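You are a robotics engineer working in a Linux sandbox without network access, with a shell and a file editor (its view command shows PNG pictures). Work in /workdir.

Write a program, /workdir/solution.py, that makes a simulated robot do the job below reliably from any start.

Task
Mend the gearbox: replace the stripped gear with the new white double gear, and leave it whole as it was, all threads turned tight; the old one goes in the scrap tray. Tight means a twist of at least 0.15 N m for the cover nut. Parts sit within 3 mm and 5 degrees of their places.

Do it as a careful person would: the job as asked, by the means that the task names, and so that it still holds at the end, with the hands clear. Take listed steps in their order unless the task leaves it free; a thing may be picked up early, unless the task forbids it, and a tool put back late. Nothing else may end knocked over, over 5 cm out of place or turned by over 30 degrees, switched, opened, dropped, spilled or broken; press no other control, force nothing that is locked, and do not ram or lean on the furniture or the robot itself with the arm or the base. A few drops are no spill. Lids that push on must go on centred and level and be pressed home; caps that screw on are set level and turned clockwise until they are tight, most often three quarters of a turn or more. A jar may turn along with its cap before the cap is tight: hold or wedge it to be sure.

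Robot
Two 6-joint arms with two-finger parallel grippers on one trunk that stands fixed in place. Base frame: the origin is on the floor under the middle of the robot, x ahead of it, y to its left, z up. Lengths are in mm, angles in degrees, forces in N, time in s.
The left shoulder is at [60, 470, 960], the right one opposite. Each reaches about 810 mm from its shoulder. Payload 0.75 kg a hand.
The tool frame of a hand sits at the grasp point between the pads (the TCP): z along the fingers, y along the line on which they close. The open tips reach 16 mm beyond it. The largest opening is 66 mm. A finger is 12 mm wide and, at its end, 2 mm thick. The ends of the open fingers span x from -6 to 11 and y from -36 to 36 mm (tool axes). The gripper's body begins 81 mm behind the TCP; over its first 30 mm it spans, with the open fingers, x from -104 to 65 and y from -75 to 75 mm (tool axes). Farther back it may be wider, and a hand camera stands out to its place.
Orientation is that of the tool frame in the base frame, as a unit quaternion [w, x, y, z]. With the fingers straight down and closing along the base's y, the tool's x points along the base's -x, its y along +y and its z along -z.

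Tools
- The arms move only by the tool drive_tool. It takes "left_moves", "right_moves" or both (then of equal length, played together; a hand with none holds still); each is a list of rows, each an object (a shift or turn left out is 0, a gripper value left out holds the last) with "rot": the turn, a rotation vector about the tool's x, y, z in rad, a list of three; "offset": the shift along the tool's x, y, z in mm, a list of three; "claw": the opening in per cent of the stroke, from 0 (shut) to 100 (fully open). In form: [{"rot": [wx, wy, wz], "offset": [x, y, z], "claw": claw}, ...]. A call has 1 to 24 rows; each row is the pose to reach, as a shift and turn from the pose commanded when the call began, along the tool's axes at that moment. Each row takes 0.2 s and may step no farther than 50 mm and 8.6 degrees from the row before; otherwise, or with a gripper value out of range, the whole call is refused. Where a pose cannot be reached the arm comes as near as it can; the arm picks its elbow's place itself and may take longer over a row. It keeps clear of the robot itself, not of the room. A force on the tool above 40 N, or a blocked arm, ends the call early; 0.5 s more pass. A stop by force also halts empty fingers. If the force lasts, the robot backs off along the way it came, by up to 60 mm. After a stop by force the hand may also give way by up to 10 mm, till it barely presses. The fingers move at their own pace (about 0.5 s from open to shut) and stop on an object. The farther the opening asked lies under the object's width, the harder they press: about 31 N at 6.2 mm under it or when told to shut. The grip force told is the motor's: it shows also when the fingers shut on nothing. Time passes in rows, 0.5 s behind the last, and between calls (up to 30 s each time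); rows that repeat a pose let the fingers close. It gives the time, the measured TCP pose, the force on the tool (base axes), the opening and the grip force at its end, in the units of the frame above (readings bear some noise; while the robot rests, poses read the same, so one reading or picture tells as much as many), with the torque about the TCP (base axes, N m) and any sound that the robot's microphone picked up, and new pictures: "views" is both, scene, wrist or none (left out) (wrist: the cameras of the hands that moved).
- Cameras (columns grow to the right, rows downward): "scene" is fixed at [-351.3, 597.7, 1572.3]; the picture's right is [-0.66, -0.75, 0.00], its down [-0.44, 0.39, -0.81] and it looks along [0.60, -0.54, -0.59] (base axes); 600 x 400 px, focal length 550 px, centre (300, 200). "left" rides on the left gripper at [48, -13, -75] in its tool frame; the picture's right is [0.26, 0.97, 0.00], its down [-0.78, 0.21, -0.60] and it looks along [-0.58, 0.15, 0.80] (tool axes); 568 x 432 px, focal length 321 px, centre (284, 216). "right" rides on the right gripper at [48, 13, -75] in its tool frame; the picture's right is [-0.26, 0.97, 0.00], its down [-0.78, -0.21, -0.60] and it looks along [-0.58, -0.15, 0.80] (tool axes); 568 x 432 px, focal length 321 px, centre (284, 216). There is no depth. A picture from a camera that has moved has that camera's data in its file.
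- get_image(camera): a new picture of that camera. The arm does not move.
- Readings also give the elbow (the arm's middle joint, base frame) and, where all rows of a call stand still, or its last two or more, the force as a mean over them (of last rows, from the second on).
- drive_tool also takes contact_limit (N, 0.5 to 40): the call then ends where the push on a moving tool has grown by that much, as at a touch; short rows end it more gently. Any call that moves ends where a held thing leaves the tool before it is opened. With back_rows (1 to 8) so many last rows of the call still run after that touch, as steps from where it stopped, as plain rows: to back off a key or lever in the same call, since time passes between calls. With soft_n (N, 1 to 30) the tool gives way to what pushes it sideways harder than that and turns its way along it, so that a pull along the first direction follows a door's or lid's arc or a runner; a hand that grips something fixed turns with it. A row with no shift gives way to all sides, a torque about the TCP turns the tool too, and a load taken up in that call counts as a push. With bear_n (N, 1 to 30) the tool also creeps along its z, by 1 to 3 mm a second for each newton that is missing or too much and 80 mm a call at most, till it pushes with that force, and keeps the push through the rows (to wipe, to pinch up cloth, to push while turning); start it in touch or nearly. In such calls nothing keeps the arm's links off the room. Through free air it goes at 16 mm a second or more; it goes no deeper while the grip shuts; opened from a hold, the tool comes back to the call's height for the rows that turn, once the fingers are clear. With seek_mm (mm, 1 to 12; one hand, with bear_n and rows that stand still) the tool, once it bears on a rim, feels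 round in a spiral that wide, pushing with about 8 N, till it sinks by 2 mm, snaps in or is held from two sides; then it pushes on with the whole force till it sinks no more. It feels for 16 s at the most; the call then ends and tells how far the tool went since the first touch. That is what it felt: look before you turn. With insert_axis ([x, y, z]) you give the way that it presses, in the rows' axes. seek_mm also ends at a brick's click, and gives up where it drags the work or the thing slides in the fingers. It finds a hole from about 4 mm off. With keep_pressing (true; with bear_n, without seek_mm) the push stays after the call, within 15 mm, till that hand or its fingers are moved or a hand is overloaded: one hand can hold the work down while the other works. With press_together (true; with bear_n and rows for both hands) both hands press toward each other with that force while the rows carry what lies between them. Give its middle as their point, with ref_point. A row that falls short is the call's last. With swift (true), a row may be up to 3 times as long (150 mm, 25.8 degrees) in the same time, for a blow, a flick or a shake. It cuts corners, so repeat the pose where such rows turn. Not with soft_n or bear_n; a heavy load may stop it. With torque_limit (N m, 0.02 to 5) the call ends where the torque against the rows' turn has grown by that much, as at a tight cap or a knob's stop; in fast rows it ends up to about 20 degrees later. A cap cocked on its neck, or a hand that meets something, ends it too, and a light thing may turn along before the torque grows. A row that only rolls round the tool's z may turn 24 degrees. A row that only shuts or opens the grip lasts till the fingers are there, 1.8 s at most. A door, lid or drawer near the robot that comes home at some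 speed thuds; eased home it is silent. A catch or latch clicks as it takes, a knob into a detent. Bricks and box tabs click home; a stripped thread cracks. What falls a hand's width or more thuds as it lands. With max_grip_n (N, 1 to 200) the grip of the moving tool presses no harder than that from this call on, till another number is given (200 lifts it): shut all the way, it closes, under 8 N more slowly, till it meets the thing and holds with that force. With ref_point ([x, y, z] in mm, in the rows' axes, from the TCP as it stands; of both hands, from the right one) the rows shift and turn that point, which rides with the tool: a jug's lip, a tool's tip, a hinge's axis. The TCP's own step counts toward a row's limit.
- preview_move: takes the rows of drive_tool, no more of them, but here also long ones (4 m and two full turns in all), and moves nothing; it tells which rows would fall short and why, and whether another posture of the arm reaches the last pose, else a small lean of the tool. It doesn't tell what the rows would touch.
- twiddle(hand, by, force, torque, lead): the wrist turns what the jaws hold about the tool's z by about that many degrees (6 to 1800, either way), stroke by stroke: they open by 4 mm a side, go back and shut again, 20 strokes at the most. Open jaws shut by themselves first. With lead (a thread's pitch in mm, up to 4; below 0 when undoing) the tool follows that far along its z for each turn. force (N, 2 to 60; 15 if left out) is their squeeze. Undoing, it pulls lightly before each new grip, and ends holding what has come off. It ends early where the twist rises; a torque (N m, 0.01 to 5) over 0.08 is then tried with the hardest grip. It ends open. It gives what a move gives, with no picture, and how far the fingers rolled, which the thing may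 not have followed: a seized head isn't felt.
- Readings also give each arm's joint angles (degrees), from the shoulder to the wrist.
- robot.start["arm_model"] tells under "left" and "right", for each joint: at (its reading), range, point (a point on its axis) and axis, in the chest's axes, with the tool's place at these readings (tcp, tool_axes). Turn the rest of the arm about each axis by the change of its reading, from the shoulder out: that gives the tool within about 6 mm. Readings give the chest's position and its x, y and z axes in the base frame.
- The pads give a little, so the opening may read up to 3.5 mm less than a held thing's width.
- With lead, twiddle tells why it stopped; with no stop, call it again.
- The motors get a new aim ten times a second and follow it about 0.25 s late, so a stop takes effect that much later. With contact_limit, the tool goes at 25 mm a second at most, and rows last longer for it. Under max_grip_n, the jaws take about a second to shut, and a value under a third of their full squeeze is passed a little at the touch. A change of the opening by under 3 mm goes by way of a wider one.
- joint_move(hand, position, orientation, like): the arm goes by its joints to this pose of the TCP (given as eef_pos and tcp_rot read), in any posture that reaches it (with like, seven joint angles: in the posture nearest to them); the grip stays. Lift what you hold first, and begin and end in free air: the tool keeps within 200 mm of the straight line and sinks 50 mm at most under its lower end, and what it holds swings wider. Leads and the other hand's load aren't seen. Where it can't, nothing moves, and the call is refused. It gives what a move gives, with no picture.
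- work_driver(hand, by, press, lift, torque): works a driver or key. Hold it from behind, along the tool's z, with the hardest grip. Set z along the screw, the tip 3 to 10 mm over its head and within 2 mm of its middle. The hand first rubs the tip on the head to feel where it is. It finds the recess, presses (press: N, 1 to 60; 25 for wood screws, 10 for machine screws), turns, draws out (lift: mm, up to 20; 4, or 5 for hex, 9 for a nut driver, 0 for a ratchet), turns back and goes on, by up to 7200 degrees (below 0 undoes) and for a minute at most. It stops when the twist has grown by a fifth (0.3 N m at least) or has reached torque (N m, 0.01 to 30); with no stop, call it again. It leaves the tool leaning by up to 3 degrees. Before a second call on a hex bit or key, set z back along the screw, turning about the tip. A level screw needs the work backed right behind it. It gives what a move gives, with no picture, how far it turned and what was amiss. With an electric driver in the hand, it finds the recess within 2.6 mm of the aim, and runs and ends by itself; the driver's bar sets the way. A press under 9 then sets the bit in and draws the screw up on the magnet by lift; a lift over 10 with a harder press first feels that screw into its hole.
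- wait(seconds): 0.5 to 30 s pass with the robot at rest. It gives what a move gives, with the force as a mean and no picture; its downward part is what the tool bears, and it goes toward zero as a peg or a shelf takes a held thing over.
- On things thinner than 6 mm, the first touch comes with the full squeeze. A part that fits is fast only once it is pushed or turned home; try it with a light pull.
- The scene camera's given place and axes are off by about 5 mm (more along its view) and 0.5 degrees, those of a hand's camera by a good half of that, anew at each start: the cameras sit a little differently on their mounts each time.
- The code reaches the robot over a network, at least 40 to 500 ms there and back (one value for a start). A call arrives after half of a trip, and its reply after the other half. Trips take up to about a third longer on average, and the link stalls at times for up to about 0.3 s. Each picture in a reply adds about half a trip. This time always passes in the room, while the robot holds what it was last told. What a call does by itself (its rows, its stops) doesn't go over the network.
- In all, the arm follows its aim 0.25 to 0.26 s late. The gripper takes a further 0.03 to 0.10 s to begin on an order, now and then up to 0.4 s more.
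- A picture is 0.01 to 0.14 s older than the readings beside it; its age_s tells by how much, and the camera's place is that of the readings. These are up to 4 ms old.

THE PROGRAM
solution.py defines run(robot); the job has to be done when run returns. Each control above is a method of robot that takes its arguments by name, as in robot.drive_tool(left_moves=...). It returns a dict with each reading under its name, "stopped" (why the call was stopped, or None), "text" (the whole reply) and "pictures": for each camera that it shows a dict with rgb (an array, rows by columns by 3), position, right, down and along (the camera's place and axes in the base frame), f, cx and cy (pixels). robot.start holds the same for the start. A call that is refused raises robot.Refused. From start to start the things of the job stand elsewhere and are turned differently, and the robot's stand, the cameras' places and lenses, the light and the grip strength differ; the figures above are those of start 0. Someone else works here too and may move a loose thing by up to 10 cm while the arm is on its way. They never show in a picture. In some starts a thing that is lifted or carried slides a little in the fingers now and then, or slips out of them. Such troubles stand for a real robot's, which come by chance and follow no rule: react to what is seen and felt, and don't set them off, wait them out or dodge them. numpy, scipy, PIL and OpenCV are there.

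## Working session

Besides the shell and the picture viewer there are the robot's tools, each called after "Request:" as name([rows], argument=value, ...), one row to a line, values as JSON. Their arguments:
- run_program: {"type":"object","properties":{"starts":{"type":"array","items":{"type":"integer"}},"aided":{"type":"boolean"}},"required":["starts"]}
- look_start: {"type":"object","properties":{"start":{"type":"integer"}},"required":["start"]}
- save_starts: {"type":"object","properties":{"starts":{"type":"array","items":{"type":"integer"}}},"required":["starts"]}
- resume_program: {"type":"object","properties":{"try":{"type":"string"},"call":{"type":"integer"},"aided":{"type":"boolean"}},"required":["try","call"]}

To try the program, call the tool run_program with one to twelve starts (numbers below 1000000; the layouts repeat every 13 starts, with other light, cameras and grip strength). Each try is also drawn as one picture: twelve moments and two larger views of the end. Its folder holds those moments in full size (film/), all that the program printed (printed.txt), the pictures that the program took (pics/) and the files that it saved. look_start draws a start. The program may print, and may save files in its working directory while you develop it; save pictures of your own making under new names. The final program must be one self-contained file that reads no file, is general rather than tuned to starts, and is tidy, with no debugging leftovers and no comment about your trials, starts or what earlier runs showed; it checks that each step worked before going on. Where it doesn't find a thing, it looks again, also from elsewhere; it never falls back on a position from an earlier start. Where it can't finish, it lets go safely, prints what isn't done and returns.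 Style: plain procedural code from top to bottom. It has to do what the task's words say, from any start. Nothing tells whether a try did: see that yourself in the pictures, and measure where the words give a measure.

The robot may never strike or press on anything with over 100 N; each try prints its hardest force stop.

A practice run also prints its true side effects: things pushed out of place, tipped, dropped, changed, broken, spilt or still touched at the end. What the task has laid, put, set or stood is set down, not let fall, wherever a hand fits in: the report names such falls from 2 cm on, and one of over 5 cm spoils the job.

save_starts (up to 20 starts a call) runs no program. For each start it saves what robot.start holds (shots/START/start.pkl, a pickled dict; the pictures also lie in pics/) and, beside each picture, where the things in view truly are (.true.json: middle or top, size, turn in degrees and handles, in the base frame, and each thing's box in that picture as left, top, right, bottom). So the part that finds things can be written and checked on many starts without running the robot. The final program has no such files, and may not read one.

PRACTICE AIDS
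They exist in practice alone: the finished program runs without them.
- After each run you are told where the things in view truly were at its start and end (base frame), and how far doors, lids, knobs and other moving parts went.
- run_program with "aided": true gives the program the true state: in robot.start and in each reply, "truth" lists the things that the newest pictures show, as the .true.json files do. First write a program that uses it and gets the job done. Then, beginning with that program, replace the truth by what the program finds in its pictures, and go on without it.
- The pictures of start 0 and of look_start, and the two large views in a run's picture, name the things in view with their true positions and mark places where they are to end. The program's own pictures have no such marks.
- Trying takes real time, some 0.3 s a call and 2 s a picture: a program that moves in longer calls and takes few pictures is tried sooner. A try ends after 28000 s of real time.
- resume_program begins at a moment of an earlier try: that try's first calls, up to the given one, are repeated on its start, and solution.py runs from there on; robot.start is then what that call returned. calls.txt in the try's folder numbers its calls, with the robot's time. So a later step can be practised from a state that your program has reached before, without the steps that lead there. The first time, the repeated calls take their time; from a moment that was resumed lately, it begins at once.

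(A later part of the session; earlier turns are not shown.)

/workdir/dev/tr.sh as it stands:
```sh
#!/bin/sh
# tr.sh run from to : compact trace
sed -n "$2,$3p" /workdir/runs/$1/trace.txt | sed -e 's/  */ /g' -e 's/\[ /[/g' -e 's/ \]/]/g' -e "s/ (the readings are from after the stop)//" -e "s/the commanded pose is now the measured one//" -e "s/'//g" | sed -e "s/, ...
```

Request:
run_program(starts=[14,18,17,19,20,21,22,23,24,25,27,31], aided=true)

```text
start 14: the program ran to its end; ended at 250 s after 221 calls; force stops 0; side effects: none; picture: runs/016_start14/film.png
truly, at the start (base frame, mm): gearbox frame middle [338.0, 27.0, 769.0], turned -68.0 degrees; pinion middle [321.0, 68.0, 772.0], turned -68.0 degrees; white double gear middle [353.0, -154.0, 737.0], turned -25.0 degrees; blue gear middle [350.0, -3.0, 789.0], turned -68.0 degrees; gearbox cover middle [338.0, 27.0, 806.0], turned -68.0 degrees; cover nut middle [309.0, 97.0, 817.0], turned -68.0 degrees; cover nut middle [366.0, -44.0, 817.0], turned -68.0 degrees; stripped gear middle [336.0, 33.0, 783.0], turned -68.0 degrees; scrap tray top [402.0, 241.0, 724.0], turned -83.0 degrees; scrap tray middle [402.0, 241.0, 734.0], turned -83.0 degrees; insulated screwdriver middle [494.0, -133.0, 726.0], turned 180.0 degrees; test probe middle [504.0, 240.0, 726.0], turned -90.0 degrees; printed wheel middle [522.0, 348.0, 760.0], turned to 0.0 degrees (shut 0.0, open 360.0); short link middle [539.0, -141.0, 728.0], turned -110.0 degrees; long link middle [547.0, 30.0, 728.0], turned -82.0 degrees
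truly, at the end (base frame, mm): gearbox frame middle [338.0, 27.0, 769.0], turned -68.0 degrees; pinion middle [322.0, 68.0, 772.0], turned -69.0 degrees; white double gear middle [353.0, -154.0, 737.0], turned -25.0 degrees; blue gear middle [350.0, -3.0, 789.0], turned -69.0 degrees; gearbox cover middle [338.0, 27.0, 806.0], turned -68.0 degrees; cover nut middle [310.0, 97.0, 817.0], turned -66.0 degrees; cover nut middle [366.0, -44.0, 817.0], turned -82.0 degrees; stripped gear middle [337.0, 33.0, 783.0], turned -69.0 degrees; scrap tray top [402.0, 241.0, 724.0], turned -83.0 degrees; insulated screwdriver middle [494.0, -133.0, 726.0], turned 180.0 degrees; short link middle [539.0, -141.0, 728.0], turned -110.0 degrees; long link middle [547.0, 30.0, 728.0], turned -82.0 degrees; red meter lead middle [590.0, 85.0, 726.0]; circuit board middle [520.0, -290.0, 726.0], turned -85.0 degrees; scrap tray middle [402.0, 241.0, 734.0], turned -83.0 degrees; test probe middle [504.0, 240.0, 726.0], turned -90.0 degrees
truly, parts that move: printed wheel turns from 0 (shut) to 360 (open) degrees: 0 at the start, 0 to 0 on the way, 0 at the end; speed knob turns from 0 (shut) to 270 (open) degrees: 0 at the start, 0 to 0 on the way, 0 at the end

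start 18: the program ran to its end; ended at 216 s after 225 calls; force stops 0; side effects: none; picture: runs/016_start18/film.png
truly, at the start (base frame, mm): gearbox frame middle [411.0, 13.0, 769.0], turned -109.0 degrees; pinion middle [425.0, 54.0, 772.0], turned -109.0 degrees; white double gear middle [399.0, -136.0, 737.0], turned -167.0 degrees; blue gear middle [400.0, -18.0, 789.0], turned -109.0 degrees; gearbox cover middle [411.0, 13.0, 806.0], turned -109.0 degrees; cover nut middle [435.0, 85.0, 817.0], turned -109.0 degrees; cover nut middle [386.0, -59.0, 817.0], turned -109.0 degrees; stripped gear middle [414.0, 18.0, 783.0], turned -109.0 degrees; scrap tray top [464.0, 198.0, 724.0], turned -92.0 degrees; scrap tray middle [464.0, 198.0, 734.0], turned -92.0 degrees; printed wheel middle [572.0, 298.0, 760.0], turned to 0.0 degrees (shut 0.0, open 360.0); insulated screwdriver middle [544.0, -183.0, 726.0], turned 180.0 degrees; test probe middle [554.0, 190.0, 726.0], turned -90.0 degrees; short link middle [589.0, -191.0, 728.0], turned -110.0 degrees; motor test rig middle [572.0, 370.0, 751.0], turned -90.0 degrees; long link middle [597.0, -20.0, 728.0], turned -82.0 degrees
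truly, at the end (base frame, mm): gearbox frame middle [408.0, 15.0, 769.0], turned -107.0 degrees; pinion middle [420.0, 57.0, 772.0], turned -107.0 degrees; white double gear middle [399.0, -136.0, 737.0], turned -167.0 degrees; blue gear middle [398.0, -16.0, 789.0], turned -107.0 degrees; gearbox cover middle [408.0, 15.0, 806.0], turned -107.0 degrees; cover nut middle [430.0, 87.0, 817.0], turned -91.0 degrees; cover nut middle [385.0, -58.0, 817.0], turned -117.0 degrees; stripped gear middle [410.0, 20.0, 783.0], turned -107.0 degrees; scrap tray top [464.0, 198.0, 724.0], turned -92.0 degrees; insulated screwdriver middle [544.0, -183.0, 726.0], turned 180.0 degrees; long link middle [597.0, -20.0, 728.0], turned -82.0 degrees; short link middle [589.0, -191.0, 728.0], turned -110.0 degrees; scrap tray middle [464.0, 198.0, 734.0], turned -92.0 degrees; red meter lead middle [640.0, 35.0, 726.0]; test probe middle [554.0, 190.0, 726.0], turned -90.0 degrees; circuit board middle [570.0, -340.0, 726.0], turned -85.0 degrees
truly, parts that move: printed wheel turns from 0 (shut) to 360 (open) degrees: 0 at the start, 0 to 0 on the way, 0 at the end; speed knob turns from 0 (shut) to 270 (open) degrees: 0 at the start, 0 to 0 on the way, 0 at the end

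start 17: the program ran to its end; ended at 489 s after 368 calls; force stops 0; side effects: none; picture: runs/016_start17/film.png
truly, at the start (base frame, mm): gearbox frame middle [313.0, 184.0, 769.0], turned -108.0 degrees; pinion middle [327.0, 225.0, 772.0], turned -108.0 degrees; white double gear middle [291.0, -39.0, 737.0], turned 156.0 degrees; blue gear middle [303.0, 153.0, 789.0], turned -108.0 degrees; gearbox cover middle [313.0, 184.0, 806.0], turned -108.0 degrees; cover nut middle [337.0, 256.0, 817.0], turned -108.0 degrees; cover nut middle [290.0, 111.0, 817.0], turned -108.0 degrees; stripped gear middle [316.0, 189.0, 783.0], turned -108.0 degrees; scrap tray top [342.0, 367.0, 724.0], turned -80.0 degrees; insulated screwdriver middle [444.0, 17.0, 726.0], turned 180.0 degrees; short link middle [489.0, 9.0, 728.0], turned -110.0 degrees; circuit board middle [470.0, -140.0, 726.0], turned -85.0 degrees; long link middle [497.0, 180.0, 728.0], turned -82.0 degrees; printed wheel middle [472.0, 498.0, 760.0], turned to 0.0 degrees (shut 0.0, open 360.0); scrap tray middle [342.0, 367.0, 734.0], turned -80.0 degrees; test probe middle [454.0, 390.0, 726.0], turned -90.0 degrees
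truly, at the end (base frame, mm): gearbox frame middle [297.0, 198.0, 769.0], turned -115.0 degrees; pinion middle [316.0, 238.0, 772.0], turned -147.0 degrees; white double gear middle [299.0, 203.0, 783.0], turned -143.0 degrees; blue gear middle [283.0, 169.0, 789.0], turned -86.0 degrees; gearbox cover middle [337.0, 497.0, 724.0], turned 9.0 degrees; cover nut middle [449.0, 281.0, 727.0], turned 32.0 degrees; cover nut middle [427.0, 174.0, 727.0], turned 17.0 degrees; stripped gear middle [341.0, 375.0, 741.0], turned -83.0 degrees; scrap tray top [342.0, 367.0, 724.0], turned -80.0 degrees; scrap tray middle [342.0, 367.0, 734.0], turned -80.0 degrees; printed wheel middle [472.0, 498.0, 760.0], turned to 0.0 degrees (shut 0.0, open 360.0); test probe middle [454.0, 395.0, 726.0], turned -89.0 degrees; motor test rig middle [472.0, 570.0, 751.0], turned -90.0 degrees; speed knob middle [459.0, 632.0, 752.0], turned to 0.0 degrees (shut 0.0, open 270.0); USB cable middle [563.0, 421.0, 735.0]; direction switch middle [489.0, 625.0, 756.0], turned to -0.0 degrees (shut -25.0, open 25.0)
truly, parts that move: printed wheel turns from 0 (shut) to 360 (open) degrees: 0 at the start, 0 to 0 on the way, 0 at the end; spray button slides from 0 (shut) to 6 (open) mm: -0 at the start, -0 to -0 on the way, -0 at the end; speed knob turns from 0 (shut) to 270 (open) degrees: 0 at the start, 0 to 0 on the way, 0 at the end; meter dial turns from 0 (shut) to 270 (open) degrees: 0 at the start, 0 to 0 on the way, 0 at the end; space bar slides from 0 (shut) to 2 (open) mm: -0 at the start, -0 to -0 on the way, -0 at the end; direction switch turns from -25 (shut) to 25 (open) degrees: -0 at the start, -0 to -0 on the way, -0 at the end; enter key slides from 0 (shut) to 2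 (open) mm: -0 at the start, -0 to -0 on the way, -0 at the end
Once more: the gearbox is not where it was
Once more: the gearbox is not where it was
Once more: the gearbox is not where it was
Once more: the gearbox is not where it was
Stopped: the gearbox is not where it was
Not done: refit cover; refit right nut; refit left nut; slide_back

start 19: the program ran to its end; ended at 868 s after 611 calls; force stops 0; side effects: none; picture: runs/016_start19/film.png
truly, at the start (base frame, mm): gearbox frame middle [390.0, 20.0, 769.0], turned -84.0 degrees; pinion middle [385.0, 63.0, 772.0], turned -84.0 degrees; white double gear middle [319.0, -145.0, 737.0], turned 126.0 degrees; blue gear middle [393.0, -12.0, 789.0], turned -84.0 degrees; gearbox cover middle [390.0, 20.0, 806.0], turned -84.0 degrees; cover nut middle [381.0, 95.0, 817.0], turned -84.0 degrees; cover nut middle [398.0, -56.0, 817.0], turned -84.0 degrees; stripped gear middle [390.0, 26.0, 783.0], turned -84.0 degrees; scrap tray top [379.0, 215.0, 724.0], turned -77.0 degrees; insulated screwdriver middle [494.0, -133.0, 726.0], turned 180.0 degrees; short link middle [539.0, -141.0, 728.0], turned -110.0 degrees; scrap tray middle [379.0, 215.0, 734.0], turned -77.0 degrees; circuit board middle [520.0, -290.0, 726.0], turned -85.0 degrees; long link middle [547.0, 30.0, 728.0], turned -82.0 degrees; test probe middle [504.0, 240.0, 726.0], turned -90.0 degrees; printed wheel middle [522.0, 348.0, 760.0], turned to 0.0 degrees (shut 0.0, open 360.0)
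truly, at the end (base frame, mm): gearbox frame middle [432.0, 17.0, 769.0], turned -64.0 degrees; pinion middle [413.0, 57.0, 772.0], turned -43.0 degrees; white double gear middle [429.0, 22.0, 783.0], turned 149.0 degrees; blue gear middle [446.0, -12.0, 789.0], turned -10.0 degrees; gearbox cover middle [432.0, 17.0, 806.0], turned -65.0 degrees; cover nut middle [399.0, 86.0, 817.0], turned 87.0 degrees; cover nut middle [465.0, -51.0, 817.0], turned -30.0 degrees; stripped gear middle [378.0, 215.0, 741.0], turned -72.0 degrees; scrap tray top [379.0, 215.0, 724.0], turned -77.0 degrees; scrap tray middle [379.0, 215.0, 734.0], turned -77.0 degrees; printed wheel middle [522.0, 348.0, 760.0], turned to 0.0 degrees (shut 0.0, open 360.0); speed knob middle [509.0, 482.0, 752.0], turned to 0.0 degrees (shut 0.0, open 270.0); motor test rig middle [522.0, 420.0, 751.0], turned -90.0 degrees; circuit board middle [520.0, -290.0, 726.0], turned -85.0 degrees; test probe middle [504.0, 240.0, 726.0], turned -90.0 degrees; USB plug middle [598.0, 403.0, 752.0], turned -96.0 degrees
truly, parts that move: printed wheel turns from 0 (shut) to 360 (open) degrees: 0 at the start, 0 to 0 on the way, 0 at the end; speed knob turns from 0 (shut) to 270 (open) degrees: 0 at the start, 0 to 0 on the way, 0 at the end; space bar slides from 0 (shut) to 2 (open) mm: -0 at the start, -0 to -0 on the way, -0 at the end; direction switch turns from -25 (shut) to 25 (open) degrees: -0 at the start, -0 to -0 on the way, -0 at the end
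Once more: the gearbox is not where it was

start 20: the program ran to its end; ended at 917 s after 537 calls; force stops 0; side effects: none; picture: runs/016_start20/film.png
truly, at the start (base frame, mm): gearbox frame middle [465.0, -133.0, 769.0], turned -129.0 degrees; pinion middle [492.0, -99.0, 772.0], turned -129.0 degrees; white double gear middle [325.0, -222.0, 737.0], turned -180.0 degrees; blue gear middle [444.0, -158.0, 789.0], turned -129.0 degrees; gearbox cover middle [465.0, -133.0, 806.0], turned -129.0 degrees; cover nut middle [513.0, -74.0, 817.0], turned -129.0 degrees; cover nut middle [416.0, -192.0, 817.0], turned -129.0 degrees; stripped gear middle [469.0, -129.0, 783.0], turned -129.0 degrees; scrap tray top [583.0, 58.0, 724.0], turned -158.0 degrees; insulated screwdriver middle [432.0, -337.0, 726.0], turned 135.0 degrees; short link middle [458.0, -375.0, 728.0], turned -155.0 degrees; scrap tray middle [583.0, 58.0, 734.0], turned -158.0 degrees; circuit board middle [339.0, -467.0, 726.0], turned -130.0 degrees; long link middle [585.0, -260.0, 728.0], turned -127.0 degrees; red meter lead middle [654.0, -251.0, 726.0]; cross screwdriver middle [389.0, -573.0, 735.0], turned -131.0 degrees
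truly, at the end (base frame, mm): gearbox frame middle [477.0, -122.0, 769.0], turned -130.0 degrees; pinion middle [505.0, -89.0, 772.0], turned -148.0 degrees; white double gear middle [481.0, -118.0, 783.0], turned 112.0 degrees; blue gear middle [456.0, -147.0, 789.0], turned 173.0 degrees; gearbox cover middle [477.0, -123.0, 806.0], turned -130.0 degrees; cover nut middle [526.0, -64.0, 817.0], turned -71.0 degrees; cover nut middle [428.0, -180.0, 817.0], turned -132.0 degrees; stripped gear middle [591.0, 65.0, 741.0], turned -89.0 degrees; scrap tray top [583.0, 58.0, 724.0], turned -158.0 degrees; circuit board middle [339.0, -467.0, 726.0], turned -130.0 degrees; short link middle [458.0, -375.0, 728.0], turned -155.0 degrees; cross screwdriver middle [389.0, -573.0, 735.0], turned -131.0 degrees; insulated screwdriver middle [432.0, -337.0, 726.0], turned 135.0 degrees; pen middle [389.0, -643.0, 725.0], turned -123.0 degrees; iron cord middle [264.0, -700.0, 726.0]; solder dispenser middle [467.0, -629.0, 729.0], turned 145.0 degrees
truly, parts that move: enter key slides from 0 (shut) to 2 (open) mm: -0 at the start, -0 to -0 on the way, -0 at the end; printed wheel turns from 0 (shut) to 360 (open) degrees: 0 at the start, 0 to 0 on the way, 0 at the end; direction switch turns from -25 (shut) to 25 (open) degrees: -0 at the start, -0 to -0 on the way, -0 at the end

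start 21: the program ran to its end; ended at 517 s after 346 calls; force stops 0; side effects: none; picture: runs/016_start21/film.png
truly, at the start (base frame, mm): gearbox frame middle [428.0, -34.0, 769.0], turned -72.0 degrees; pinion middle [415.0, 8.0, 772.0], turned -72.0 degrees; white double gear middle [348.0, -195.0, 737.0], turned -46.0 degrees; blue gear middle [438.0, -65.0, 789.0], turned -72.0 degrees; gearbox cover middle [428.0, -34.0, 806.0], turned -72.0 degrees; cover nut middle [405.0, 38.0, 817.0], turned -72.0 degrees; cover nut middle [452.0, -107.0, 817.0], turned -72.0 degrees; stripped gear middle [428.0, -28.0, 783.0], turned -72.0 degrees; scrap tray top [403.0, 216.0, 724.0], turned -94.0 degrees; scrap tray middle [403.0, 216.0, 734.0], turned -94.0 degrees; insulated screwdriver middle [544.0, -183.0, 726.0], turned 180.0 degrees; test probe middle [554.0, 190.0, 726.0], turned -90.0 degrees; short link middle [589.0, -191.0, 728.0], turned -110.0 degrees; circuit board middle [570.0, -340.0, 726.0], turned -85.0 degrees; long link middle [597.0, -20.0, 728.0], turned -82.0 degrees; printed wheel middle [572.0, 298.0, 760.0], turned to 0.0 degrees (shut 0.0, open 360.0)
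truly, at the end (base frame, mm): gearbox frame middle [423.0, -36.0, 769.0], turned -72.0 degrees; pinion middle [410.0, 6.0, 772.0], turned -72.0 degrees; white double gear middle [421.0, -30.0, 783.0], turned -75.0 degrees; blue gear middle [433.0, -66.0, 789.0], turned -97.0 degrees; gearbox cover middle [410.0, -314.0, 724.0], turned -157.0 degrees; cover nut middle [339.0, 118.0, 727.0], turned 31.0 degrees; cover nut middle [422.0, -225.0, 727.0], turned 25.0 degrees; stripped gear middle [407.0, 213.0, 741.0], turned -55.0 degrees; scrap tray top [403.0, 216.0, 724.0], turned -94.0 degrees; scrap tray middle [403.0, 216.0, 734.0], turned -94.0 degrees; motor test rig middle [572.0, 370.0, 751.0], turned -90.0 degrees; printed wheel middle [572.0, 298.0, 760.0], turned to 0.0 degrees (shut 0.0, open 360.0); circuit board middle [570.0, -340.0, 726.0], turned -85.0 degrees; test probe middle [554.0, 190.0, 726.0], turned -90.0 degrees; black meter lead middle [640.0, 390.0, 732.0]
truly, parts that move: printed wheel turns from 0 (shut) to 360 (open) degrees: 0 at the start, 0 to 0 on the way, 0 at the end; space bar slides from 0 (shut) to 2 (open) mm: -0 at the start, -0 to -0 on the way, -0 at the end; speed knob turns from 0 (shut) to 270 (open) degrees: 0 at the start, 0 to 0 on the way, 0 at the end; direction switch turns from -25 (shut) to 25 (open) degrees: -0 at the start, -0 to -0 on the way, -0 at the end
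Once more: the gearbox is not where it was
Once more: the gearbox is not where it was
Once more: the gearbox is not where it was
Once more: the gearbox is not where it was
Once more: the gearbox is not where it was
Stopped: the gearbox is not where it was
Not done: refit cover; refit right nut; refit left nut; slide_back

start 22: the program ran to its end; ended at 790 s after 553 calls; force stops 0; side effects: none; picture: runs/016_start22/film.png
truly, at the start (base frame, mm): gearbox frame middle [391.0, 83.0, 769.0], turned -85.0 degrees; pinion middle [387.0, 127.0, 772.0], turned -85.0 degrees; white double gear middle [502.0, -66.0, 737.0], turned 22.0 degrees; blue gear middle [393.0, 51.0, 789.0], turned -85.0 degrees; gearbox cover middle [391.0, 83.0, 806.0], turned -85.0 degrees; cover nut middle [385.0, 159.0, 817.0], turned -85.0 degrees; cover nut middle [397.0, 7.0, 817.0], turned -85.0 degrees; stripped gear middle [391.0, 89.0, 783.0], turned -85.0 degrees; scrap tray top [518.0, 169.0, 724.0], turned 176.0 degrees; scrap tray middle [518.0, 169.0, 734.0], turned 176.0 degrees; insulated screwdriver middle [594.0, -133.0, 726.0], turned 180.0 degrees; test probe middle [604.0, 240.0, 726.0], turned -90.0 degrees; printed wheel middle [622.0, 348.0, 760.0], turned to 0.0 degrees (shut 0.0, open 360.0); short link middle [639.0, -141.0, 728.0], turned -110.0 degrees; long link middle [647.0, 30.0, 728.0], turned -82.0 degrees; circuit board middle [620.0, -290.0, 726.0], turned -85.0 degrees
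truly, at the end (base frame, mm): gearbox frame middle [397.0, 70.0, 769.0], turned -85.0 degrees; pinion middle [393.0, 114.0, 772.0], turned -76.0 degrees; white double gear middle [396.0, 76.0, 783.0], turned 34.0 degrees; blue gear middle [399.0, 39.0, 789.0], turned -29.0 degrees; gearbox cover middle [397.0, 70.0, 806.0], turned -85.0 degrees; cover nut middle [390.0, 146.0, 817.0], turned 19.0 degrees; cover nut middle [403.0, -5.0, 817.0], turned -27.0 degrees; stripped gear middle [521.0, 166.0, 741.0], turned -66.0 degrees; scrap tray top [518.0, 169.0, 724.0], turned 176.0 degrees; scrap tray middle [518.0, 169.0, 734.0], turned 176.0 degrees; printed wheel middle [622.0, 348.0, 760.0], turned to 0.0 degrees (shut 0.0, open 360.0); motor test rig middle [622.0, 420.0, 751.0], turned -90.0 degrees
truly, parts that move: printed wheel turns from 0 (shut) to 360 (open) degrees: 0 at the start, 0 to 0 on the way, 0 at the end; speed knob turns from 0 (shut) to 270 (open) degrees: 0 at the start, 0 to 0 on the way, 0 at the end; meter dial turns from 0 (shut) to 270 (open) degrees: 0 at the start, 0 to 0 on the way, 0 at the end

start 23: the program ran to its end; ended at 390 s after 253 calls; force stops 0; side effects: none; picture: runs/016_start23/film.png
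truly, at the start (base frame, mm): gearbox frame middle [428.0, -7.0, 769.0], turned -57.0 degrees; pinion middle [404.0, 30.0, 772.0], turned -57.0 degrees; white double gear middle [402.0, -180.0, 737.0], turned 54.0 degrees; blue gear middle [445.0, -34.0, 789.0], turned -57.0 degrees; gearbox cover middle [428.0, -7.0, 806.0], turned -57.0 degrees; cover nut middle [387.0, 57.0, 817.0], turned -57.0 degrees; cover nut middle [469.0, -71.0, 817.0], turned -57.0 degrees; stripped gear middle [426.0, -2.0, 783.0], turned -57.0 degrees; scrap tray top [403.0, 199.0, 724.0], turned -111.0 degrees; scrap tray middle [403.0, 199.0, 734.0], turned -111.0 degrees; test probe middle [554.0, 190.0, 726.0], turned -90.0 degrees; printed wheel middle [572.0, 298.0, 760.0], turned to 0.0 degrees (shut 0.0, open 360.0); long link middle [597.0, -20.0, 728.0], turned -82.0 degrees; red meter lead middle [640.0, 35.0, 726.0]; insulated screwdriver middle [544.0, -183.0, 726.0], turned 180.0 degrees; USB cable middle [662.0, 221.0, 735.0]
truly, at the end (base frame, mm): gearbox frame middle [424.0, -5.0, 769.0], turned -60.0 degrees; pinion middle [402.0, 33.0, 772.0], turned -60.0 degrees; white double gear middle [402.0, -180.0, 737.0], turned 54.0 degrees; gearbox cover middle [424.0, -5.0, 806.0], turned -60.0 degrees; cover nut middle [327.0, 304.0, 727.0], turned 78.0 degrees; scrap tray top [403.0, 199.0, 724.0], turned -111.0 degrees; scrap tray middle [403.0, 199.0, 734.0], turned -111.0 degrees; motor test rig middle [572.0, 370.0, 751.0], turned -90.0 degrees; printed wheel middle [572.0, 298.0, 760.0], turned to 0.0 degrees (shut 0.0, open 360.0); circuit board middle [570.0, -340.0, 726.0], turned -85.0 degrees
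truly, parts that move: printed wheel turns from 0 (shut) to 360 (open) degrees: 0 at the start, 0 to 0 on the way, 0 at the end; speed knob turns from 0 (shut) to 270 (open) degrees: 0 at the start, 0 to 0 on the way, 0 at the end; space bar slides from 0 (shut) to 2 (open) mm: -0 at the start, -0 to -0 on the way, -0 at the end
Once more: the fingers are not round the right nut
Once more: the fingers are not round the right nut
Once more: the fingers are not round the right nut
Once more: the fingers are not round the right nut
Stopped: the fingers are not round the right nut
Not done: remove right nut; remove cover; remove blue gear; scrap stripped gear; refit white gear; refit blue gear; refit cover; refit right nut; refit left nut; slide_back

start 24: the program ran to its end; ended at 729 s after 545 calls; force stops 0; side effects: none; picture: runs/016_start24/film.png
truly, at the start (base frame, mm): gearbox frame middle [439.0, -57.0, 769.0], turned -121.0 degrees; pinion middle [462.0, -19.0, 772.0], turned -121.0 degrees; white double gear middle [574.0, -123.0, 737.0], turned 71.0 degrees; blue gear middle [423.0, -84.0, 789.0], turned -121.0 degrees; gearbox cover middle [439.0, -57.0, 806.0], turned -121.0 degrees; cover nut middle [478.0, 9.0, 817.0], turned -121.0 degrees; cover nut middle [401.0, -122.0, 817.0], turned -121.0 degrees; stripped gear middle [443.0, -52.0, 783.0], turned -121.0 degrees; scrap tray top [591.0, 72.0, 724.0], turned -144.0 degrees; insulated screwdriver middle [468.0, -301.0, 726.0], turned 135.0 degrees; short link middle [493.0, -339.0, 728.0], turned -155.0 degrees; circuit board middle [375.0, -431.0, 726.0], turned -130.0 degrees; long link middle [620.0, -224.0, 728.0], turned -127.0 degrees; cross screwdriver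 middle [424.0, -537.0, 735.0], turned -131.0 degrees; red meter lead middle [689.0, -216.0, 726.0]; enter key middle [656.0, -466.0, 739.0], slid to -0.0 (shut 0.0, open 2.0)
truly, at the end (base frame, mm): gearbox frame middle [440.0, -45.0, 769.0], turned -121.0 degrees; pinion middle [463.0, -7.0, 772.0], turned 168.0 degrees; white double gear middle [443.0, -40.0, 783.0], turned 35.0 degrees; blue gear middle [423.0, -72.0, 789.0], turned 180.0 degrees; gearbox cover middle [441.0, -45.0, 806.0], turned -122.0 degrees; cover nut middle [480.0, 20.0, 817.0], turned -104.0 degrees; cover nut middle [401.0, -110.0, 817.0], turned -118.0 degrees; stripped gear middle [593.0, 72.0, 741.0], turned -88.0 degrees; scrap tray top [591.0, 72.0, 724.0], turned -144.0 degrees; circuit board middle [375.0, -431.0, 726.0], turned -130.0 degrees; cross screwdriver middle [424.0, -537.0, 735.0], turned -131.0 degrees; short link middle [493.0, -339.0, 728.0], turned -155.0 degrees; insulated screwdriver middle [468.0, -301.0, 726.0], turned 135.0 degrees; pen middle [424.0, -608.0, 725.0], turned -123.0 degrees; iron cord middle [299.0, -665.0, 726.0]; solder dispenser middle [502.0, -594.0, 729.0], turned 145.0 degrees
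truly, parts that move: enter key slides from 0 (shut) to 2 (open) mm: -0 at the start, -0 to -0 on the way, -0 at the end; printed wheel turns from 0 (shut) to 360 (open) degrees: 0 at the start, 0 to 0 on the way, 0 at the end; direction switch turns from -25 (shut) to 25 (open) degrees: -0 at the start, -0 to -0 on the way, -0 at the end; speed knob turns from 0 (shut) to 270 (open) degrees: 0 at the start, 0 to 0 on the way, 0 at the end; space bar slides from 0 (shut) to 2 (open) mm: -0 at the start, -0 to -0 on the way, -0 at the end
Once more: the stripped gear does not stand in the tray

start 25: the program ran to its end; ended at 903 s after 614 calls; force stops 0; side effects: none; picture: runs/016_start25/film.png
truly, at the start (base frame, mm): gearbox frame middle [379.0, 59.0, 769.0], turned -65.0 degrees; pinion middle [361.0, 99.0, 772.0], turned -65.0 degrees; white double gear middle [333.0, -137.0, 737.0], turned -110.0 degrees; blue gear middle [393.0, 30.0, 789.0], turned -65.0 degrees; gearbox cover middle [379.0, 59.0, 806.0], turned -65.0 degrees; cover nut middle [347.0, 128.0, 817.0], turned -65.0 degrees; cover nut middle [411.0, -10.0, 817.0], turned -65.0 degrees; stripped gear middle [378.0, 65.0, 783.0], turned -65.0 degrees; scrap tray top [380.0, 242.0, 724.0], turned -72.0 degrees; scrap tray middle [380.0, 242.0, 734.0], turned -72.0 degrees; test probe middle [554.0, 290.0, 726.0], turned -90.0 degrees; insulated screwdriver middle [544.0, -83.0, 726.0], turned 180.0 degrees; printed wheel middle [572.0, 398.0, 760.0], turned to 0.0 degrees (shut 0.0, open 360.0); short link middle [589.0, -91.0, 728.0], turned -110.0 degrees; long link middle [597.0, 80.0, 728.0], turned -82.0 degrees; circuit board middle [570.0, -240.0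, 726.0], turned -85.0 degrees
truly, at the end (base frame, mm): gearbox frame middle [369.0, 73.0, 769.0], turned -66.0 degrees; pinion middle [352.0, 113.0, 772.0], turned -53.0 degrees; white double gear middle [367.0, 78.0, 783.0], turned -115.0 degrees; blue gear middle [382.0, 43.0, 789.0], turned -17.0 degrees; gearbox cover middle [369.0, 73.0, 806.0], turned -66.0 degrees; cover nut middle [339.0, 142.0, 817.0], turned 70.0 degrees; cover nut middle [400.0, 3.0, 817.0], turned -33.0 degrees; stripped gear middle [385.0, 231.0, 741.0], turned -83.0 degrees; scrap tray top [380.0, 242.0, 724.0], turned -72.0 degrees; scrap tray middle [380.0, 242.0, 734.0], turned -72.0 degrees; printed wheel middle [572.0, 398.0, 760.0], turned to 0.0 degrees (shut 0.0, open 360.0); motor test rig middle [572.0, 470.0, 751.0], turned -90.0 degrees; test probe middle [554.0, 290.0, 726.0], turned -90.0 degrees; circuit board middle [570.0, -240.0, 726.0], turned -85.0 degrees
truly, parts that move: printed wheel turns from 0 (shut) to 360 (open) degrees: 0 at the start, 0 to 0 on the way, 0 at the end; speed knob turns from 0 (shut) to 270 (open) degrees: 0 at the start, 0 to 0 on the way, 0 at the end; direction switch turns from -25 (shut) to 25 (open) degrees: -0 at the start, -0 to -0 on the way, -0 at the end; meter dial turns from 0 (shut) to 270 (open) degrees: 0 at the start, 0 to 0 on the way, 0 at the end
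Once more: the blue gear is not where it was

start 27: the program ran to its end; ended at 692 s after 477 calls; force stops 0; side effects: none; picture: runs/016_start27/film.png
truly, at the start (base frame, mm): gearbox frame middle [338.0, 27.0, 769.0], turned -68.0 degrees; pinion middle [321.0, 68.0, 772.0], turned -68.0 degrees; white double gear middle [353.0, -154.0, 737.0], turned -25.0 degrees; blue gear middle [350.0, -3.0, 789.0], turned -68.0 degrees; gearbox cover middle [338.0, 27.0, 806.0], turned -68.0 degrees; cover nut middle [309.0, 97.0, 817.0], turned -68.0 degrees; cover nut middle [366.0, -44.0, 817.0], turned -68.0 degrees; stripped gear middle [336.0, 33.0, 783.0], turned -68.0 degrees; scrap tray top [402.0, 241.0, 724.0], turned -83.0 degrees; scrap tray middle [402.0, 241.0, 734.0], turned -83.0 degrees; insulated screwdriver middle [494.0, -133.0, 726.0], turned 180.0 degrees; test probe middle [504.0, 240.0, 726.0], turned -90.0 degrees; printed wheel middle [522.0, 348.0, 760.0], turned to 0.0 degrees (shut 0.0, open 360.0); short link middle [539.0, -141.0, 728.0], turned -110.0 degrees; circuit board middle [520.0, -290.0, 726.0], turned -85.0 degrees; motor test rig middle [522.0, 420.0, 751.0], turned -90.0 degrees
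truly, at the end (base frame, mm): gearbox frame middle [336.0, 34.0, 769.0], turned -75.0 degrees; pinion middle [325.0, 77.0, 772.0], turned -60.0 degrees; white double gear middle [335.0, 40.0, 783.0], turned -82.0 degrees; blue gear middle [344.0, 3.0, 789.0], turned -115.0 degrees; gearbox cover middle [337.0, 35.0, 806.0], turned -75.0 degrees; cover nut middle [317.0, 108.0, 817.0], turned 50.0 degrees; cover nut middle [355.0, -39.0, 817.0], turned -14.0 degrees; stripped gear middle [407.0, 244.0, 741.0], turned -44.0 degrees; scrap tray top [402.0, 241.0, 724.0], turned -83.0 degrees; scrap tray middle [402.0, 241.0, 734.0], turned -83.0 degrees; motor test rig middle [522.0, 420.0, 751.0], turned -90.0 degrees; circuit board middle [520.0, -290.0, 726.0], turned -85.0 degrees; test probe middle [504.0, 240.0, 726.0], turned -90.0 degrees; black meter lead middle [590.0, 440.0, 732.0]; cross screwdriver middle [630.0, -330.0, 735.0], turned -86.0 degrees; insulated screwdriver middle [494.0, -133.0, 726.0], turned 180.0 degrees
truly, parts that move: printed wheel turns from 0 (shut) to 360 (open) degrees: 0 at the start, 0 to 0 on the way, 0 at the end; speed knob turns from 0 (shut) to 270 (open) degrees: 0 at the start, 0 to 0 on the way, 0 at the end; meter dial turns from 0 (shut) to 270 (open) degrees: 0 at the start, 0 to 0 on the way, 0 at the end; direction switch turns from -25 (shut) to 25 (open) degrees: -0 at the start, -0 to -0 on the way, -0 at the end; enter key slides from 0 (shut) to 2 (open) mm: -0 at the start, -0 to -0 on the way, -0 at the end

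start 31: the program ran to its end; ended at 787 s after 539 calls; force stops 0; side effects: none; picture: runs/016_start31/film.png
truly, at the start (base frame, mm): gearbox frame middle [411.0, 13.0, 769.0], turned -109.0 degrees; pinion middle [425.0, 54.0, 772.0], turned -109.0 degrees; white double gear middle [399.0, -136.0, 737.0], turned -167.0 degrees; blue gear middle [400.0, -18.0, 789.0], turned -109.0 degrees; gearbox cover middle [411.0, 13.0, 806.0], turned -109.0 degrees; cover nut middle [435.0, 85.0, 817.0], turned -109.0 degrees; cover nut middle [386.0, -59.0, 817.0], turned -109.0 degrees; stripped gear middle [414.0, 18.0, 783.0], turned -109.0 degrees; scrap tray top [464.0, 198.0, 724.0], turned -92.0 degrees; scrap tray middle [464.0, 198.0, 734.0], turned -92.0 degrees; insulated screwdriver middle [544.0, -183.0, 726.0], turned 180.0 degrees; short link middle [589.0, -191.0, 728.0], turned -110.0 degrees; test probe middle [554.0, 190.0, 726.0], turned -90.0 degrees; circuit board middle [570.0, -340.0, 726.0], turned -85.0 degrees; printed wheel middle [572.0, 298.0, 760.0], turned to 0.0 degrees (shut 0.0, open 360.0); long link middle [597.0, -20.0, 728.0], turned -82.0 degrees
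truly, at the end (base frame, mm): gearbox frame middle [397.0, 9.0, 769.0], turned -113.0 degrees; pinion middle [414.0, 50.0, 772.0], turned -38.0 degrees; white double gear middle [399.0, 15.0, 783.0], turned 128.0 degrees; blue gear middle [384.0, -20.0, 789.0], turned -169.0 degrees; gearbox cover middle [397.0, 10.0, 806.0], turned -113.0 degrees; cover nut middle [426.0, 79.0, 817.0], turned -29.0 degrees; cover nut middle [367.0, -60.0, 817.0], turned -91.0 degrees; stripped gear middle [468.0, 197.0, 741.0], turned -91.0 degrees; scrap tray top [464.0, 198.0, 724.0], turned -92.0 degrees; scrap tray middle [464.0, 198.0, 734.0], turned -92.0 degrees; circuit board middle [570.0, -340.0, 726.0], turned -85.0 degrees; printed wheel middle [572.0, 298.0, 760.0], turned to 0.0 degrees (shut 0.0, open 360.0); motor test rig middle [572.0, 370.0, 751.0], turned -90.0 degrees; insulated screwdriver middle [544.0, -183.0, 726.0], turned 180.0 degrees; test probe middle [554.0, 190.0, 726.0], turned -90.0 degrees
truly, parts that move: printed wheel turns from 0 (shut) to 360 (open) degrees: 0 at the start, 0 to 0 on the way, 0 at the end; speed knob turns from 0 (shut) to 270 (open) degrees: 0 at the start, 0 to 0 on the way, 0 at the end; direction switch turns from -25 (shut) to 25 (open) degrees: -0 at the start, -0 to -0 on the way, -0 at the end; space bar slides from 0 (shut) to 2 (open) mm: -0 at the start, -0 to -0 on the way, -0 at the end
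Once more: the white gear is not where it was
Once more: the white gear did not go on
Once more: the white gear slipped out of the hand
```

```bash
cd /workdir
for r in 14 18; do echo == $r; dev/tr.sh 016_start$r 1 999 400 | grep -E "^(PROBE|TWIDDLE)|pull_tight<|[lr] tighten<" | awk '{ if ($1=="PROBE") printf "%s%s r%d tq%s n%d b%d w%s|", substr($2,1,1),$3,$5,$9,$13,$16,$18; else print "\n" $0}' | sed -e 's/off \[[^]]*\] //' -e 's/(.* hand): the//' | cut -c1-1100; done
```

```text
== 14
A0 r-2 tq-0.11 n-66 b-68 w20.7|A1 r-5 tq-0.08 n-63 b-68 w20.7|A2 r-8 tq-0.06 n-60 b-68 w20.7|A3 r-11 tq-0.08 n-56 b-68 w20.7|A4 r-14 tq-0.03 n-54 b-68 w20.7|A5 r-17 tq-0.08 n-51 b-68 w20.7|A6 r-20 tq-0.03 n-48 b-68 w20.7|A7 r-23 tq-0.07 n-44 b-68 w20.7|A8 r-26 tq-0.04 n-41 b-68 w20.7|l0 r-10 tq-0.01 n30 b-68 w20.7|
 78 t=94 l tighten<run [309.7 86.8 828.7] F [-1.8, 2.7, -0.3] -0.1 w 20.7 24.9 roll -60.2 stopped in row 9  torque grew by the amount asked 

 84 t=101 l pull_tight<tighten [311.4 86.5 828.5] F [-2.4, 2.6, 0.4] -0.16 w 20.7 25.5 roll -49.5 stopped in row 5  torque grew by the amount asked 

 86 t=104 l pull_tight<tighten [311.2 85.9 828.2] F [-0.1, 1.5, 10.1] 0.25 w 20.7 25.4 roll -33.4 
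D0 r-2 tq-0.14 n-90 b-68 w20.7|D1 r-5 tq-0.1 n-90 b-68 w20.7|D2 r-8 tq-0.17 n-89 b-68 w20.7|D3 r-11 tq-0.21 n-89 b-68 w20.7|D4 r-14 tq-0.18 n-86 b-68 w20.7|D5 r-17 tq-0.18 n-83 b-68 w20.7|D6 r-20 tq-0.12 n-80 b-68 w20.7|D7 r-23 tq-0.13 n-78 b-68 w20.7|D8 r-26 tq-0.14 n-75 b-68 w20.7|D9 r-29 tq-0.12 n-71 b-68 w20.7|D10 r-32 tq-0.11 n-68 b-68 w20.7|D11 r-35 tq-0.11 n-65 b-68 w20.7|l0 r-9 tq0.01 n1 b-69 w21.1|E0 r27 tq0.02 n-26 b-69 w20.7|E1 r30 tq0.02 n-29 b-69 w20.7|E2 r33 tq0.06 n-32 b-69 w20.7|E3 r36 tq0.07 n-35 b-69 w20.7|E4 r39 tq0.04 n-38 b-69 w20.7|E5 r42 tq0.02 n-41 b-69 w20.7|E6 r45 tq0.05 n-44 b-69 w20.7|E7 r48 tq0.02 n-47 b-69 w20.7|E8 r51 tq0.02 n-50 b-69 w20.7|E9 r54 tq0.02 n-53 b-69 w20.7|E10 r56 tq0.04 n-56 b-69 w20.7|E11 r60 tq0.06 n-59 b-69 w20.7|E12 r63 tq0.08 n-62 b-69 w20.7|E13 r65 tq0.1 n-64 b-69 w20.7|E14 r68 tq0.14 n-67 b-69 w20.7|E15 r71 tq0.14 n-69 b-69 w20.7|E16 r75 tq0.12 n-70 b-69 w20.7|E17 r78 tq0.13 n-72 b-69 w20.7|E18 r81 tq0.14 n-74 b-69 w20.7|E19 r83 tq0.15 n-76 b-68 w20.7|l0 r-9 tq0.0 n-9 b-69 w20.7|
TWIDDLE [fingers rolled: -8.0, strokes: 1]
T0 r-8 tq-0.04 n-1 b-69 w33.9|
TWIDDLE [fingers rolled: 150.0, strokes: 2]
T0 r141 tq0.05 n-82 b-68 w33.9|
== 18
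A0 r-2 tq-0.05 n-106 b-109 w21.1|A1 r-5 tq-0.1 n-103 b-109 w21.1|A2 r-8 tq-0.06 n-100 b-109 w21.1|A3 r-11 tq-0.01 n-97 b-109 w21.1|A4 r-14 tq-0.02 n-94 b-109 w21.1|A5 r-17 tq-0.03 n-91 b-109 w21.1|A6 r-20 tq-0.07 n-88 b-109 w21.1|A7 r-23 tq-0.06 n-85 b-109 w21.1|A8 r-26 tq-0.04 n-82 b-109 w21.1|l0 r-10 tq0.04 n-13 b-108 w20.9|
 82 t=86 l tighten<run [437.8 82.8 833.] F [2.1, 0.4, 1.7] -0.2 w 20.7 23.8 roll -63.0 stopped in row 10  torque grew by the amount asked 

 87 t=90 l pull_tight<tighten [437.9 82.8 832.6] F [1.8, -1.2, 1.5] -0.16 w 20.5 23.9 roll -60.7 stopped in row 3  torque grew by the amount asked 

 89 t=93 l pull_tight<tighten [438.7 82.1 832.2] F [1.9, -2.7, 7.6] 0.18 w 21.1 24.3 roll -44.4 
D0 r-2 tq-0.17 n-124 b-107 w20.5|D1 r-5 tq-0.21 n-121 b-107 w20.5|D2 r-8 tq-0.15 n-118 b-107 w20.5|D3 r-11 tq-0.17 n-115 b-107 w20.5|D4 r-15 tq-0.06 n-112 b-107 w20.5|D5 r-17 tq-0.13 n-109 b-107 w20.5|D6 r-20 tq-0.05 n-106 b-107 w20.5|D7 r-23 tq-0.06 n-103 b-107 w20.5|D8 r-27 tq-0.05 n-100 b-107 w20.5|D9 r-30 tq-0.03 n-97 b-107 w20.5|D10 r-33 tq-0.04 n-94 b-107 w20.5|D11 r-36 tq0.0 n-90 b-107 w20.5|l0 r-10 tq-0.02 n-39 b-107 w20.5|E0 r27 tq0.04 n-67 b-107 w20.9|E1 r30 tq0.1 n-70 b-107 w20.9|E2 r33 tq0.01 n-73 b-107 w20.9|E3 r36 tq0.04 n-76 b-107 w20.9|E4 r39 tq0.02 n-79 b-107 w20.9|E5 r42 tq0.03 n-82 b-107 w20.9|E6 r45 tq0.04 n-85 b-107 w20.9|E7 r48 tq0.11 n-88 b-107 w20.9|E8 r51 tq0.03 n-91 b-107 w20.9|E9 r54 tq0.04 n-94 b-107 w20.9|E10 r57 tq0.04 n-97 b-107 w20.9|E11 r60 tq0.1 n-100 b-107 w20.9|E12 r62 tq0.15 n-103 b-107 w20.9|E13 r66 tq0.11 n-106 b-107 w20.9|E14 r69 tq0.13 n-109 b-107 w20.9|E15 r71 tq0.18 n-112 b-107 w20.9|E16 r74 tq0.2 n-114 b-107 w20.9|E17 r78 tq0.15 n-117 b-107 w20.9|E18 r80 tq0.22 n-118 b-107 w21.1|E19 r83 tq0.18 n-118 b-107 w20.9|l0 r-8 tq0.01 n-48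 b-107 w20.
TWIDDLE [fingers rolled: -8.0, strokes: 1]
T0 r-8 tq-0.02 n-40 b-107 w32.8|
TWIDDLE [fingers rolled: 150.0, strokes: 2]
T0 r141 tq0.03 n-117 b-107 w33.3|
```

```bash
cd /workdir; for r in 17 21; do a=$(grep -n "refit cover" runs/016_start$r/trace.txt | head -1 | cut -d: -f1); dev/tr.sh 016_start$r $((a+12)) $((a+36)) 400 | grep -E "#|!!!" | cut -c1-220; done; a=$(grep -n "remove right nut" runs/016_start23/trace.txt | head -1 | cut -d: -f1); dev/tr.sh 016_start23 $a 999 400 | grep -E "new_grip right|!!!|settled" | cut -c1-170 | head -30
```

```text
 #312 gearbox [297.2 197.9 764.6] -117.1 [co 0.85, ge 0.50] T(297 198 769 y-115 t0) grip [0.7 0.1 17.4] rel [-2.3 2.7 65.1] tilt [0.8 0.3] yaw -0.6 H(301 199 870 y-115 t0)
 #314 gearbox [296.6 198.1 764.9] -117.4 [ge 0.45, ge 0.45] T(297 198 769 y-115 t0) grip [0.7 0.1 17.4] rel [-1.3 0.5 40.9] tilt [0.3 0.1] yaw 0.3 H(298 200 847 y-115 t1)
 #320 gearbox [296.3 205.1 763.9] -116.7 [ge 0.18, ge 0.28] T(297 198 769 y-115 t0) grip [0.7 0.1 17.5] rel [-124.9 7.9 157.7] tilt [0.7 -1.1] yaw 67.6 H(358 310 962 y-47 t2)
!!!!! Once more: the gearbox is not where it was []
 #322 gearbox [296.9 199.1 766.] -117.2 [co 0.90, ge 0.47] T(297 198 769 y-115 t0) grip [1. -0.2 16.8] rel [-7.8 -0.1 61.4] tilt [-0.6 0.2] yaw 0.6 H(301 206 868 y-114 t1)
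 #324 gearbox [296.3 198. 764.8] -117.4 [ge 0.46, ge 0.46] T(297 198 769 y-115 t0) grip [0.7 0. 17.3] rel [-2.1 0.4 39.7] tilt [0.4 -0.5] yaw 0.2 H(298 200 845 y-115 t1)
 #330 gearbox [296.2 205.2 764.3] -116.7 [ge 0.31, ge 0.22] T(297 198 769 y-115 t0) grip [0.6 0.1 17.5] rel [-127.5 8.7 155.7] tilt [0.7 -1.] yaw 67.2 H(360 312 961 y-48 t2)
!!!!! Once more: the gearbox is not where it was []
 #332 gearbox [296.8 198.7 765.8] -117.2 [co 0.88, ge 0.46] T(297 198 769 y-115 t0) grip [0.6 0.1 17.5] rel [-5.4 -1.6 62.3] tilt [0.1 0.1] yaw 0.8 H(298 205 869 y-114 t1)
 #334 gearbox [296.5 198. 765.] -117.4 [ge 0.46, ge 0.46] T(297 198 769 y-115 t0) grip [0.6 0.1 17.4] rel [-0.2 0.2 40.] tilt [-0. -0.2] yaw 0.3 H(297 199 846 y-114 t1)
 #308 gearbox [416.3 -31.1 764.2] -68.7 [co 0.79, ge 0.46] T(423 -36 769 y-72 t0) grip [1.5 -0.2 17.5] rel [4. 2.5 63.1] tilt [0.2 -0.2] yaw -0.6 H(428 -39 869 y-73 t1)
 #313 gearbox [411.7 -36.5 763.8] -68.9 [ge 0.17, ge 0.20] T(423 -36 769 y-72 t0) grip [1.5 -0.2 17.5] rel [135.1 15.7 130.] tilt [2.5 1.9] yaw -59.6 H(481 -160 935 y-132 t3)
!!!!! Once more: the gearbox is not where it was []
 #318 gearbox [411. -36.6 764.6] -68.7 [ge 0.19, ge 0.17] T(423 -36 769 y-72 t0) grip [2.1 0.5 16.] rel [130.2 23.3 130.2] tilt [-2.8 -0.9] yaw -60.7 H(487 -153 936 y-132 t2)
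!!!!! Once more: the gearbox is not where it was []
 #320 gearbox [416.8 -31.1 764.6] -68.8 [co 0.78, ge 0.47] T(423 -36 769 y-72 t0) grip [1.7 -0.1 17.2] rel [3.7 -5. 88.6] tilt [2.6 1.3] yaw 0.2 H(421 -41 894 y-72 t3)
 #322 gearbox [416.5 -30.5 763.7] -68.9 [ge 0.48, ge 0.48] T(423 -36 769 y-72 t0) grip [1.4 -0.2 17.6] rel [1.8 -3.3 34.7] tilt [-0.4 -0.1] yaw 0.5 H(422 -39 840 y-72 t1)
 #94 new_grip right nut d [0.3 -0.5 0.5] tilt [0.1 -0.1] in tool [-0.1 1.9 19.] slack 0.0 [ri 0.74] T(473 -61 817 y-55 t0) B(429 1 769 y-55 t0)
 settled True [0.5 -2.1 2.9] -> [0.2 0. -0.1] slant 0.1 swing 0.4
 #109 new_grip right nut d [0.9 -3.1 0.3] tilt [0.1 -0.1] in tool [-0.3 0.1 21.1] slack 0.9 [ri 0.73] T(471 -64 818 y-85 t0) B(429 -1 769 y-56 t0)
 settled True [-1.2 -1.7 0.5] -> [0.4 0.2 1.7] slant 1.0 swing 0.5
 #114 new_grip right nut d [0.4 -2.9 0.4] tilt [0.1 -0.] in tool [-0.2 -0.5 19.] slack 1.7 [ri 0.74] T(469 -65 819 y-115 t0) B(427 -2 769 y-57 t0)
 settled True [-1.5 -1.3 2.5] -> [-0.9 -0.6 -0.5] slant 0.1 swing -0.1
 #127 new_grip right nut d [0. -0. 0.7] tilt [0. -0.] in tool [1.7 0.5 20.2] slack 2.6 [ri 0.75] T(469 -66 820 y-147 t0) B(427 -2 769 y-57 t0)
 #131 new_grip right nut d [0. -0.4 0.4] tilt [0.1 -0.] in tool [1.4 1.5 18.7] slack 3.5 [ri 0.73] T(469 -66 821 y-178 t0) B(427 -2 769 y-57 t0)
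 #135 new_grip right nut d [0.1 -2.8 0.6] tilt [0.1 -0.1] in tool [-2. -0.8 19.9] slack 4.3 [ri 0.75] T(467 -68 822 y150 t0) B(426 -3 769 y-58 t0)
 settled True [-2.9 -2.2 0.2] -> [0.3 -0.5 0.5] slant 1.1 swing 0.2
 #141 new_grip right nut d [0.6 -3.9 0.1] tilt [0.1 -0.1] in tool [-0.5 0.7 19.1] slack 5.2 [ri 0.74] T(464 -70 822 y118 t0) B(425 -4 769 y-59 t0)
 settled True [-1.2 -2.5 1.1] -> [0.4 -0.7 1.5] slant 0.5 swing -0.0
 #155 new_grip right nut d [0.1 -0.2 0.5] tilt [0.1 -0.] in tool [-1.4 0.2 18.8] slack 6.0 [ri 0.76] T(463 -70 823 y86 t0) B(425 -5 769 y-60 t0)
 settled True [-1.4 -2.2 0.8] -> [0.8 0.6 1.] slant 0.1 swing 0.1
 #164 new_grip right nut d [1.9 1.7 -0.1] tilt [-0. -0.] in tool [-0.7 -1.6 22.] slack 6.0 [ri 0.14] T(515 -62 727 y23 t0) B(424 -5 769 y-60 t0)
!!!!! Once more: the fingers are not round the right nut []
 settled True [-3.6 -0.8 -2.5] -> [-1. -1. -0.3] slant 0.3 swing 0.4
 #185 new_grip right nut d [0.6 1.1 0.2] tilt [0. 0.] in tool [-1.1 3.1 21.7] slack 6.0 [ri 0.12] T(515 -62 727 y23 t0) B(424 -5 769 y-60 t0)
!!!!! Once more: the fingers are not round the right nut []
 settled True [-3.1 -0.3 0.6] -> [-1.1 -0.2 1.] slant 0.2 swing 0.0
 #204 new_grip right nut d [3.3 -2.4 0.5] tilt [0. 0.] in tool [-3.9 3.5 18.9] slack 6.0 [ri 0.13] T(515 -62 727 y23 t0) B(424 -5 769 y-60 t0)
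!!!!! Once more: the fingers are not round the right nut []
 settled True [0.3 0.6 2.5] -> [-1.3 -1. 0.1] slant 0.2 swing -0.1
 #225 new_grip right nut d [2.3 -1.5 0.9] tilt [0. 0.] in tool [-4. 2. 18.6] slack 6.0 [ri 0.12] T(515 -62 727 y23 t0) B(424 -5 769 y-60 t0)
!!!!! Once more: the fingers are not round the right nut []
 #243 new_grip right nut d [1.8 0.8 -0.5] tilt [0. -0.] in tool [-1.4 1.6 24.1] slack 6.0 [ri 0.12] T(515 -62 727 y23 t0) B(424 -5 769 y-60 t0)
!!!!! Stopped: the fingers are not round the right nut []
!!!!! Not done: remove right nut; remove cover; remove blue gear; scrap stripped gear; refit white gear; refit blue gear; refit cover; refit right nut; refit left nut; sl
```

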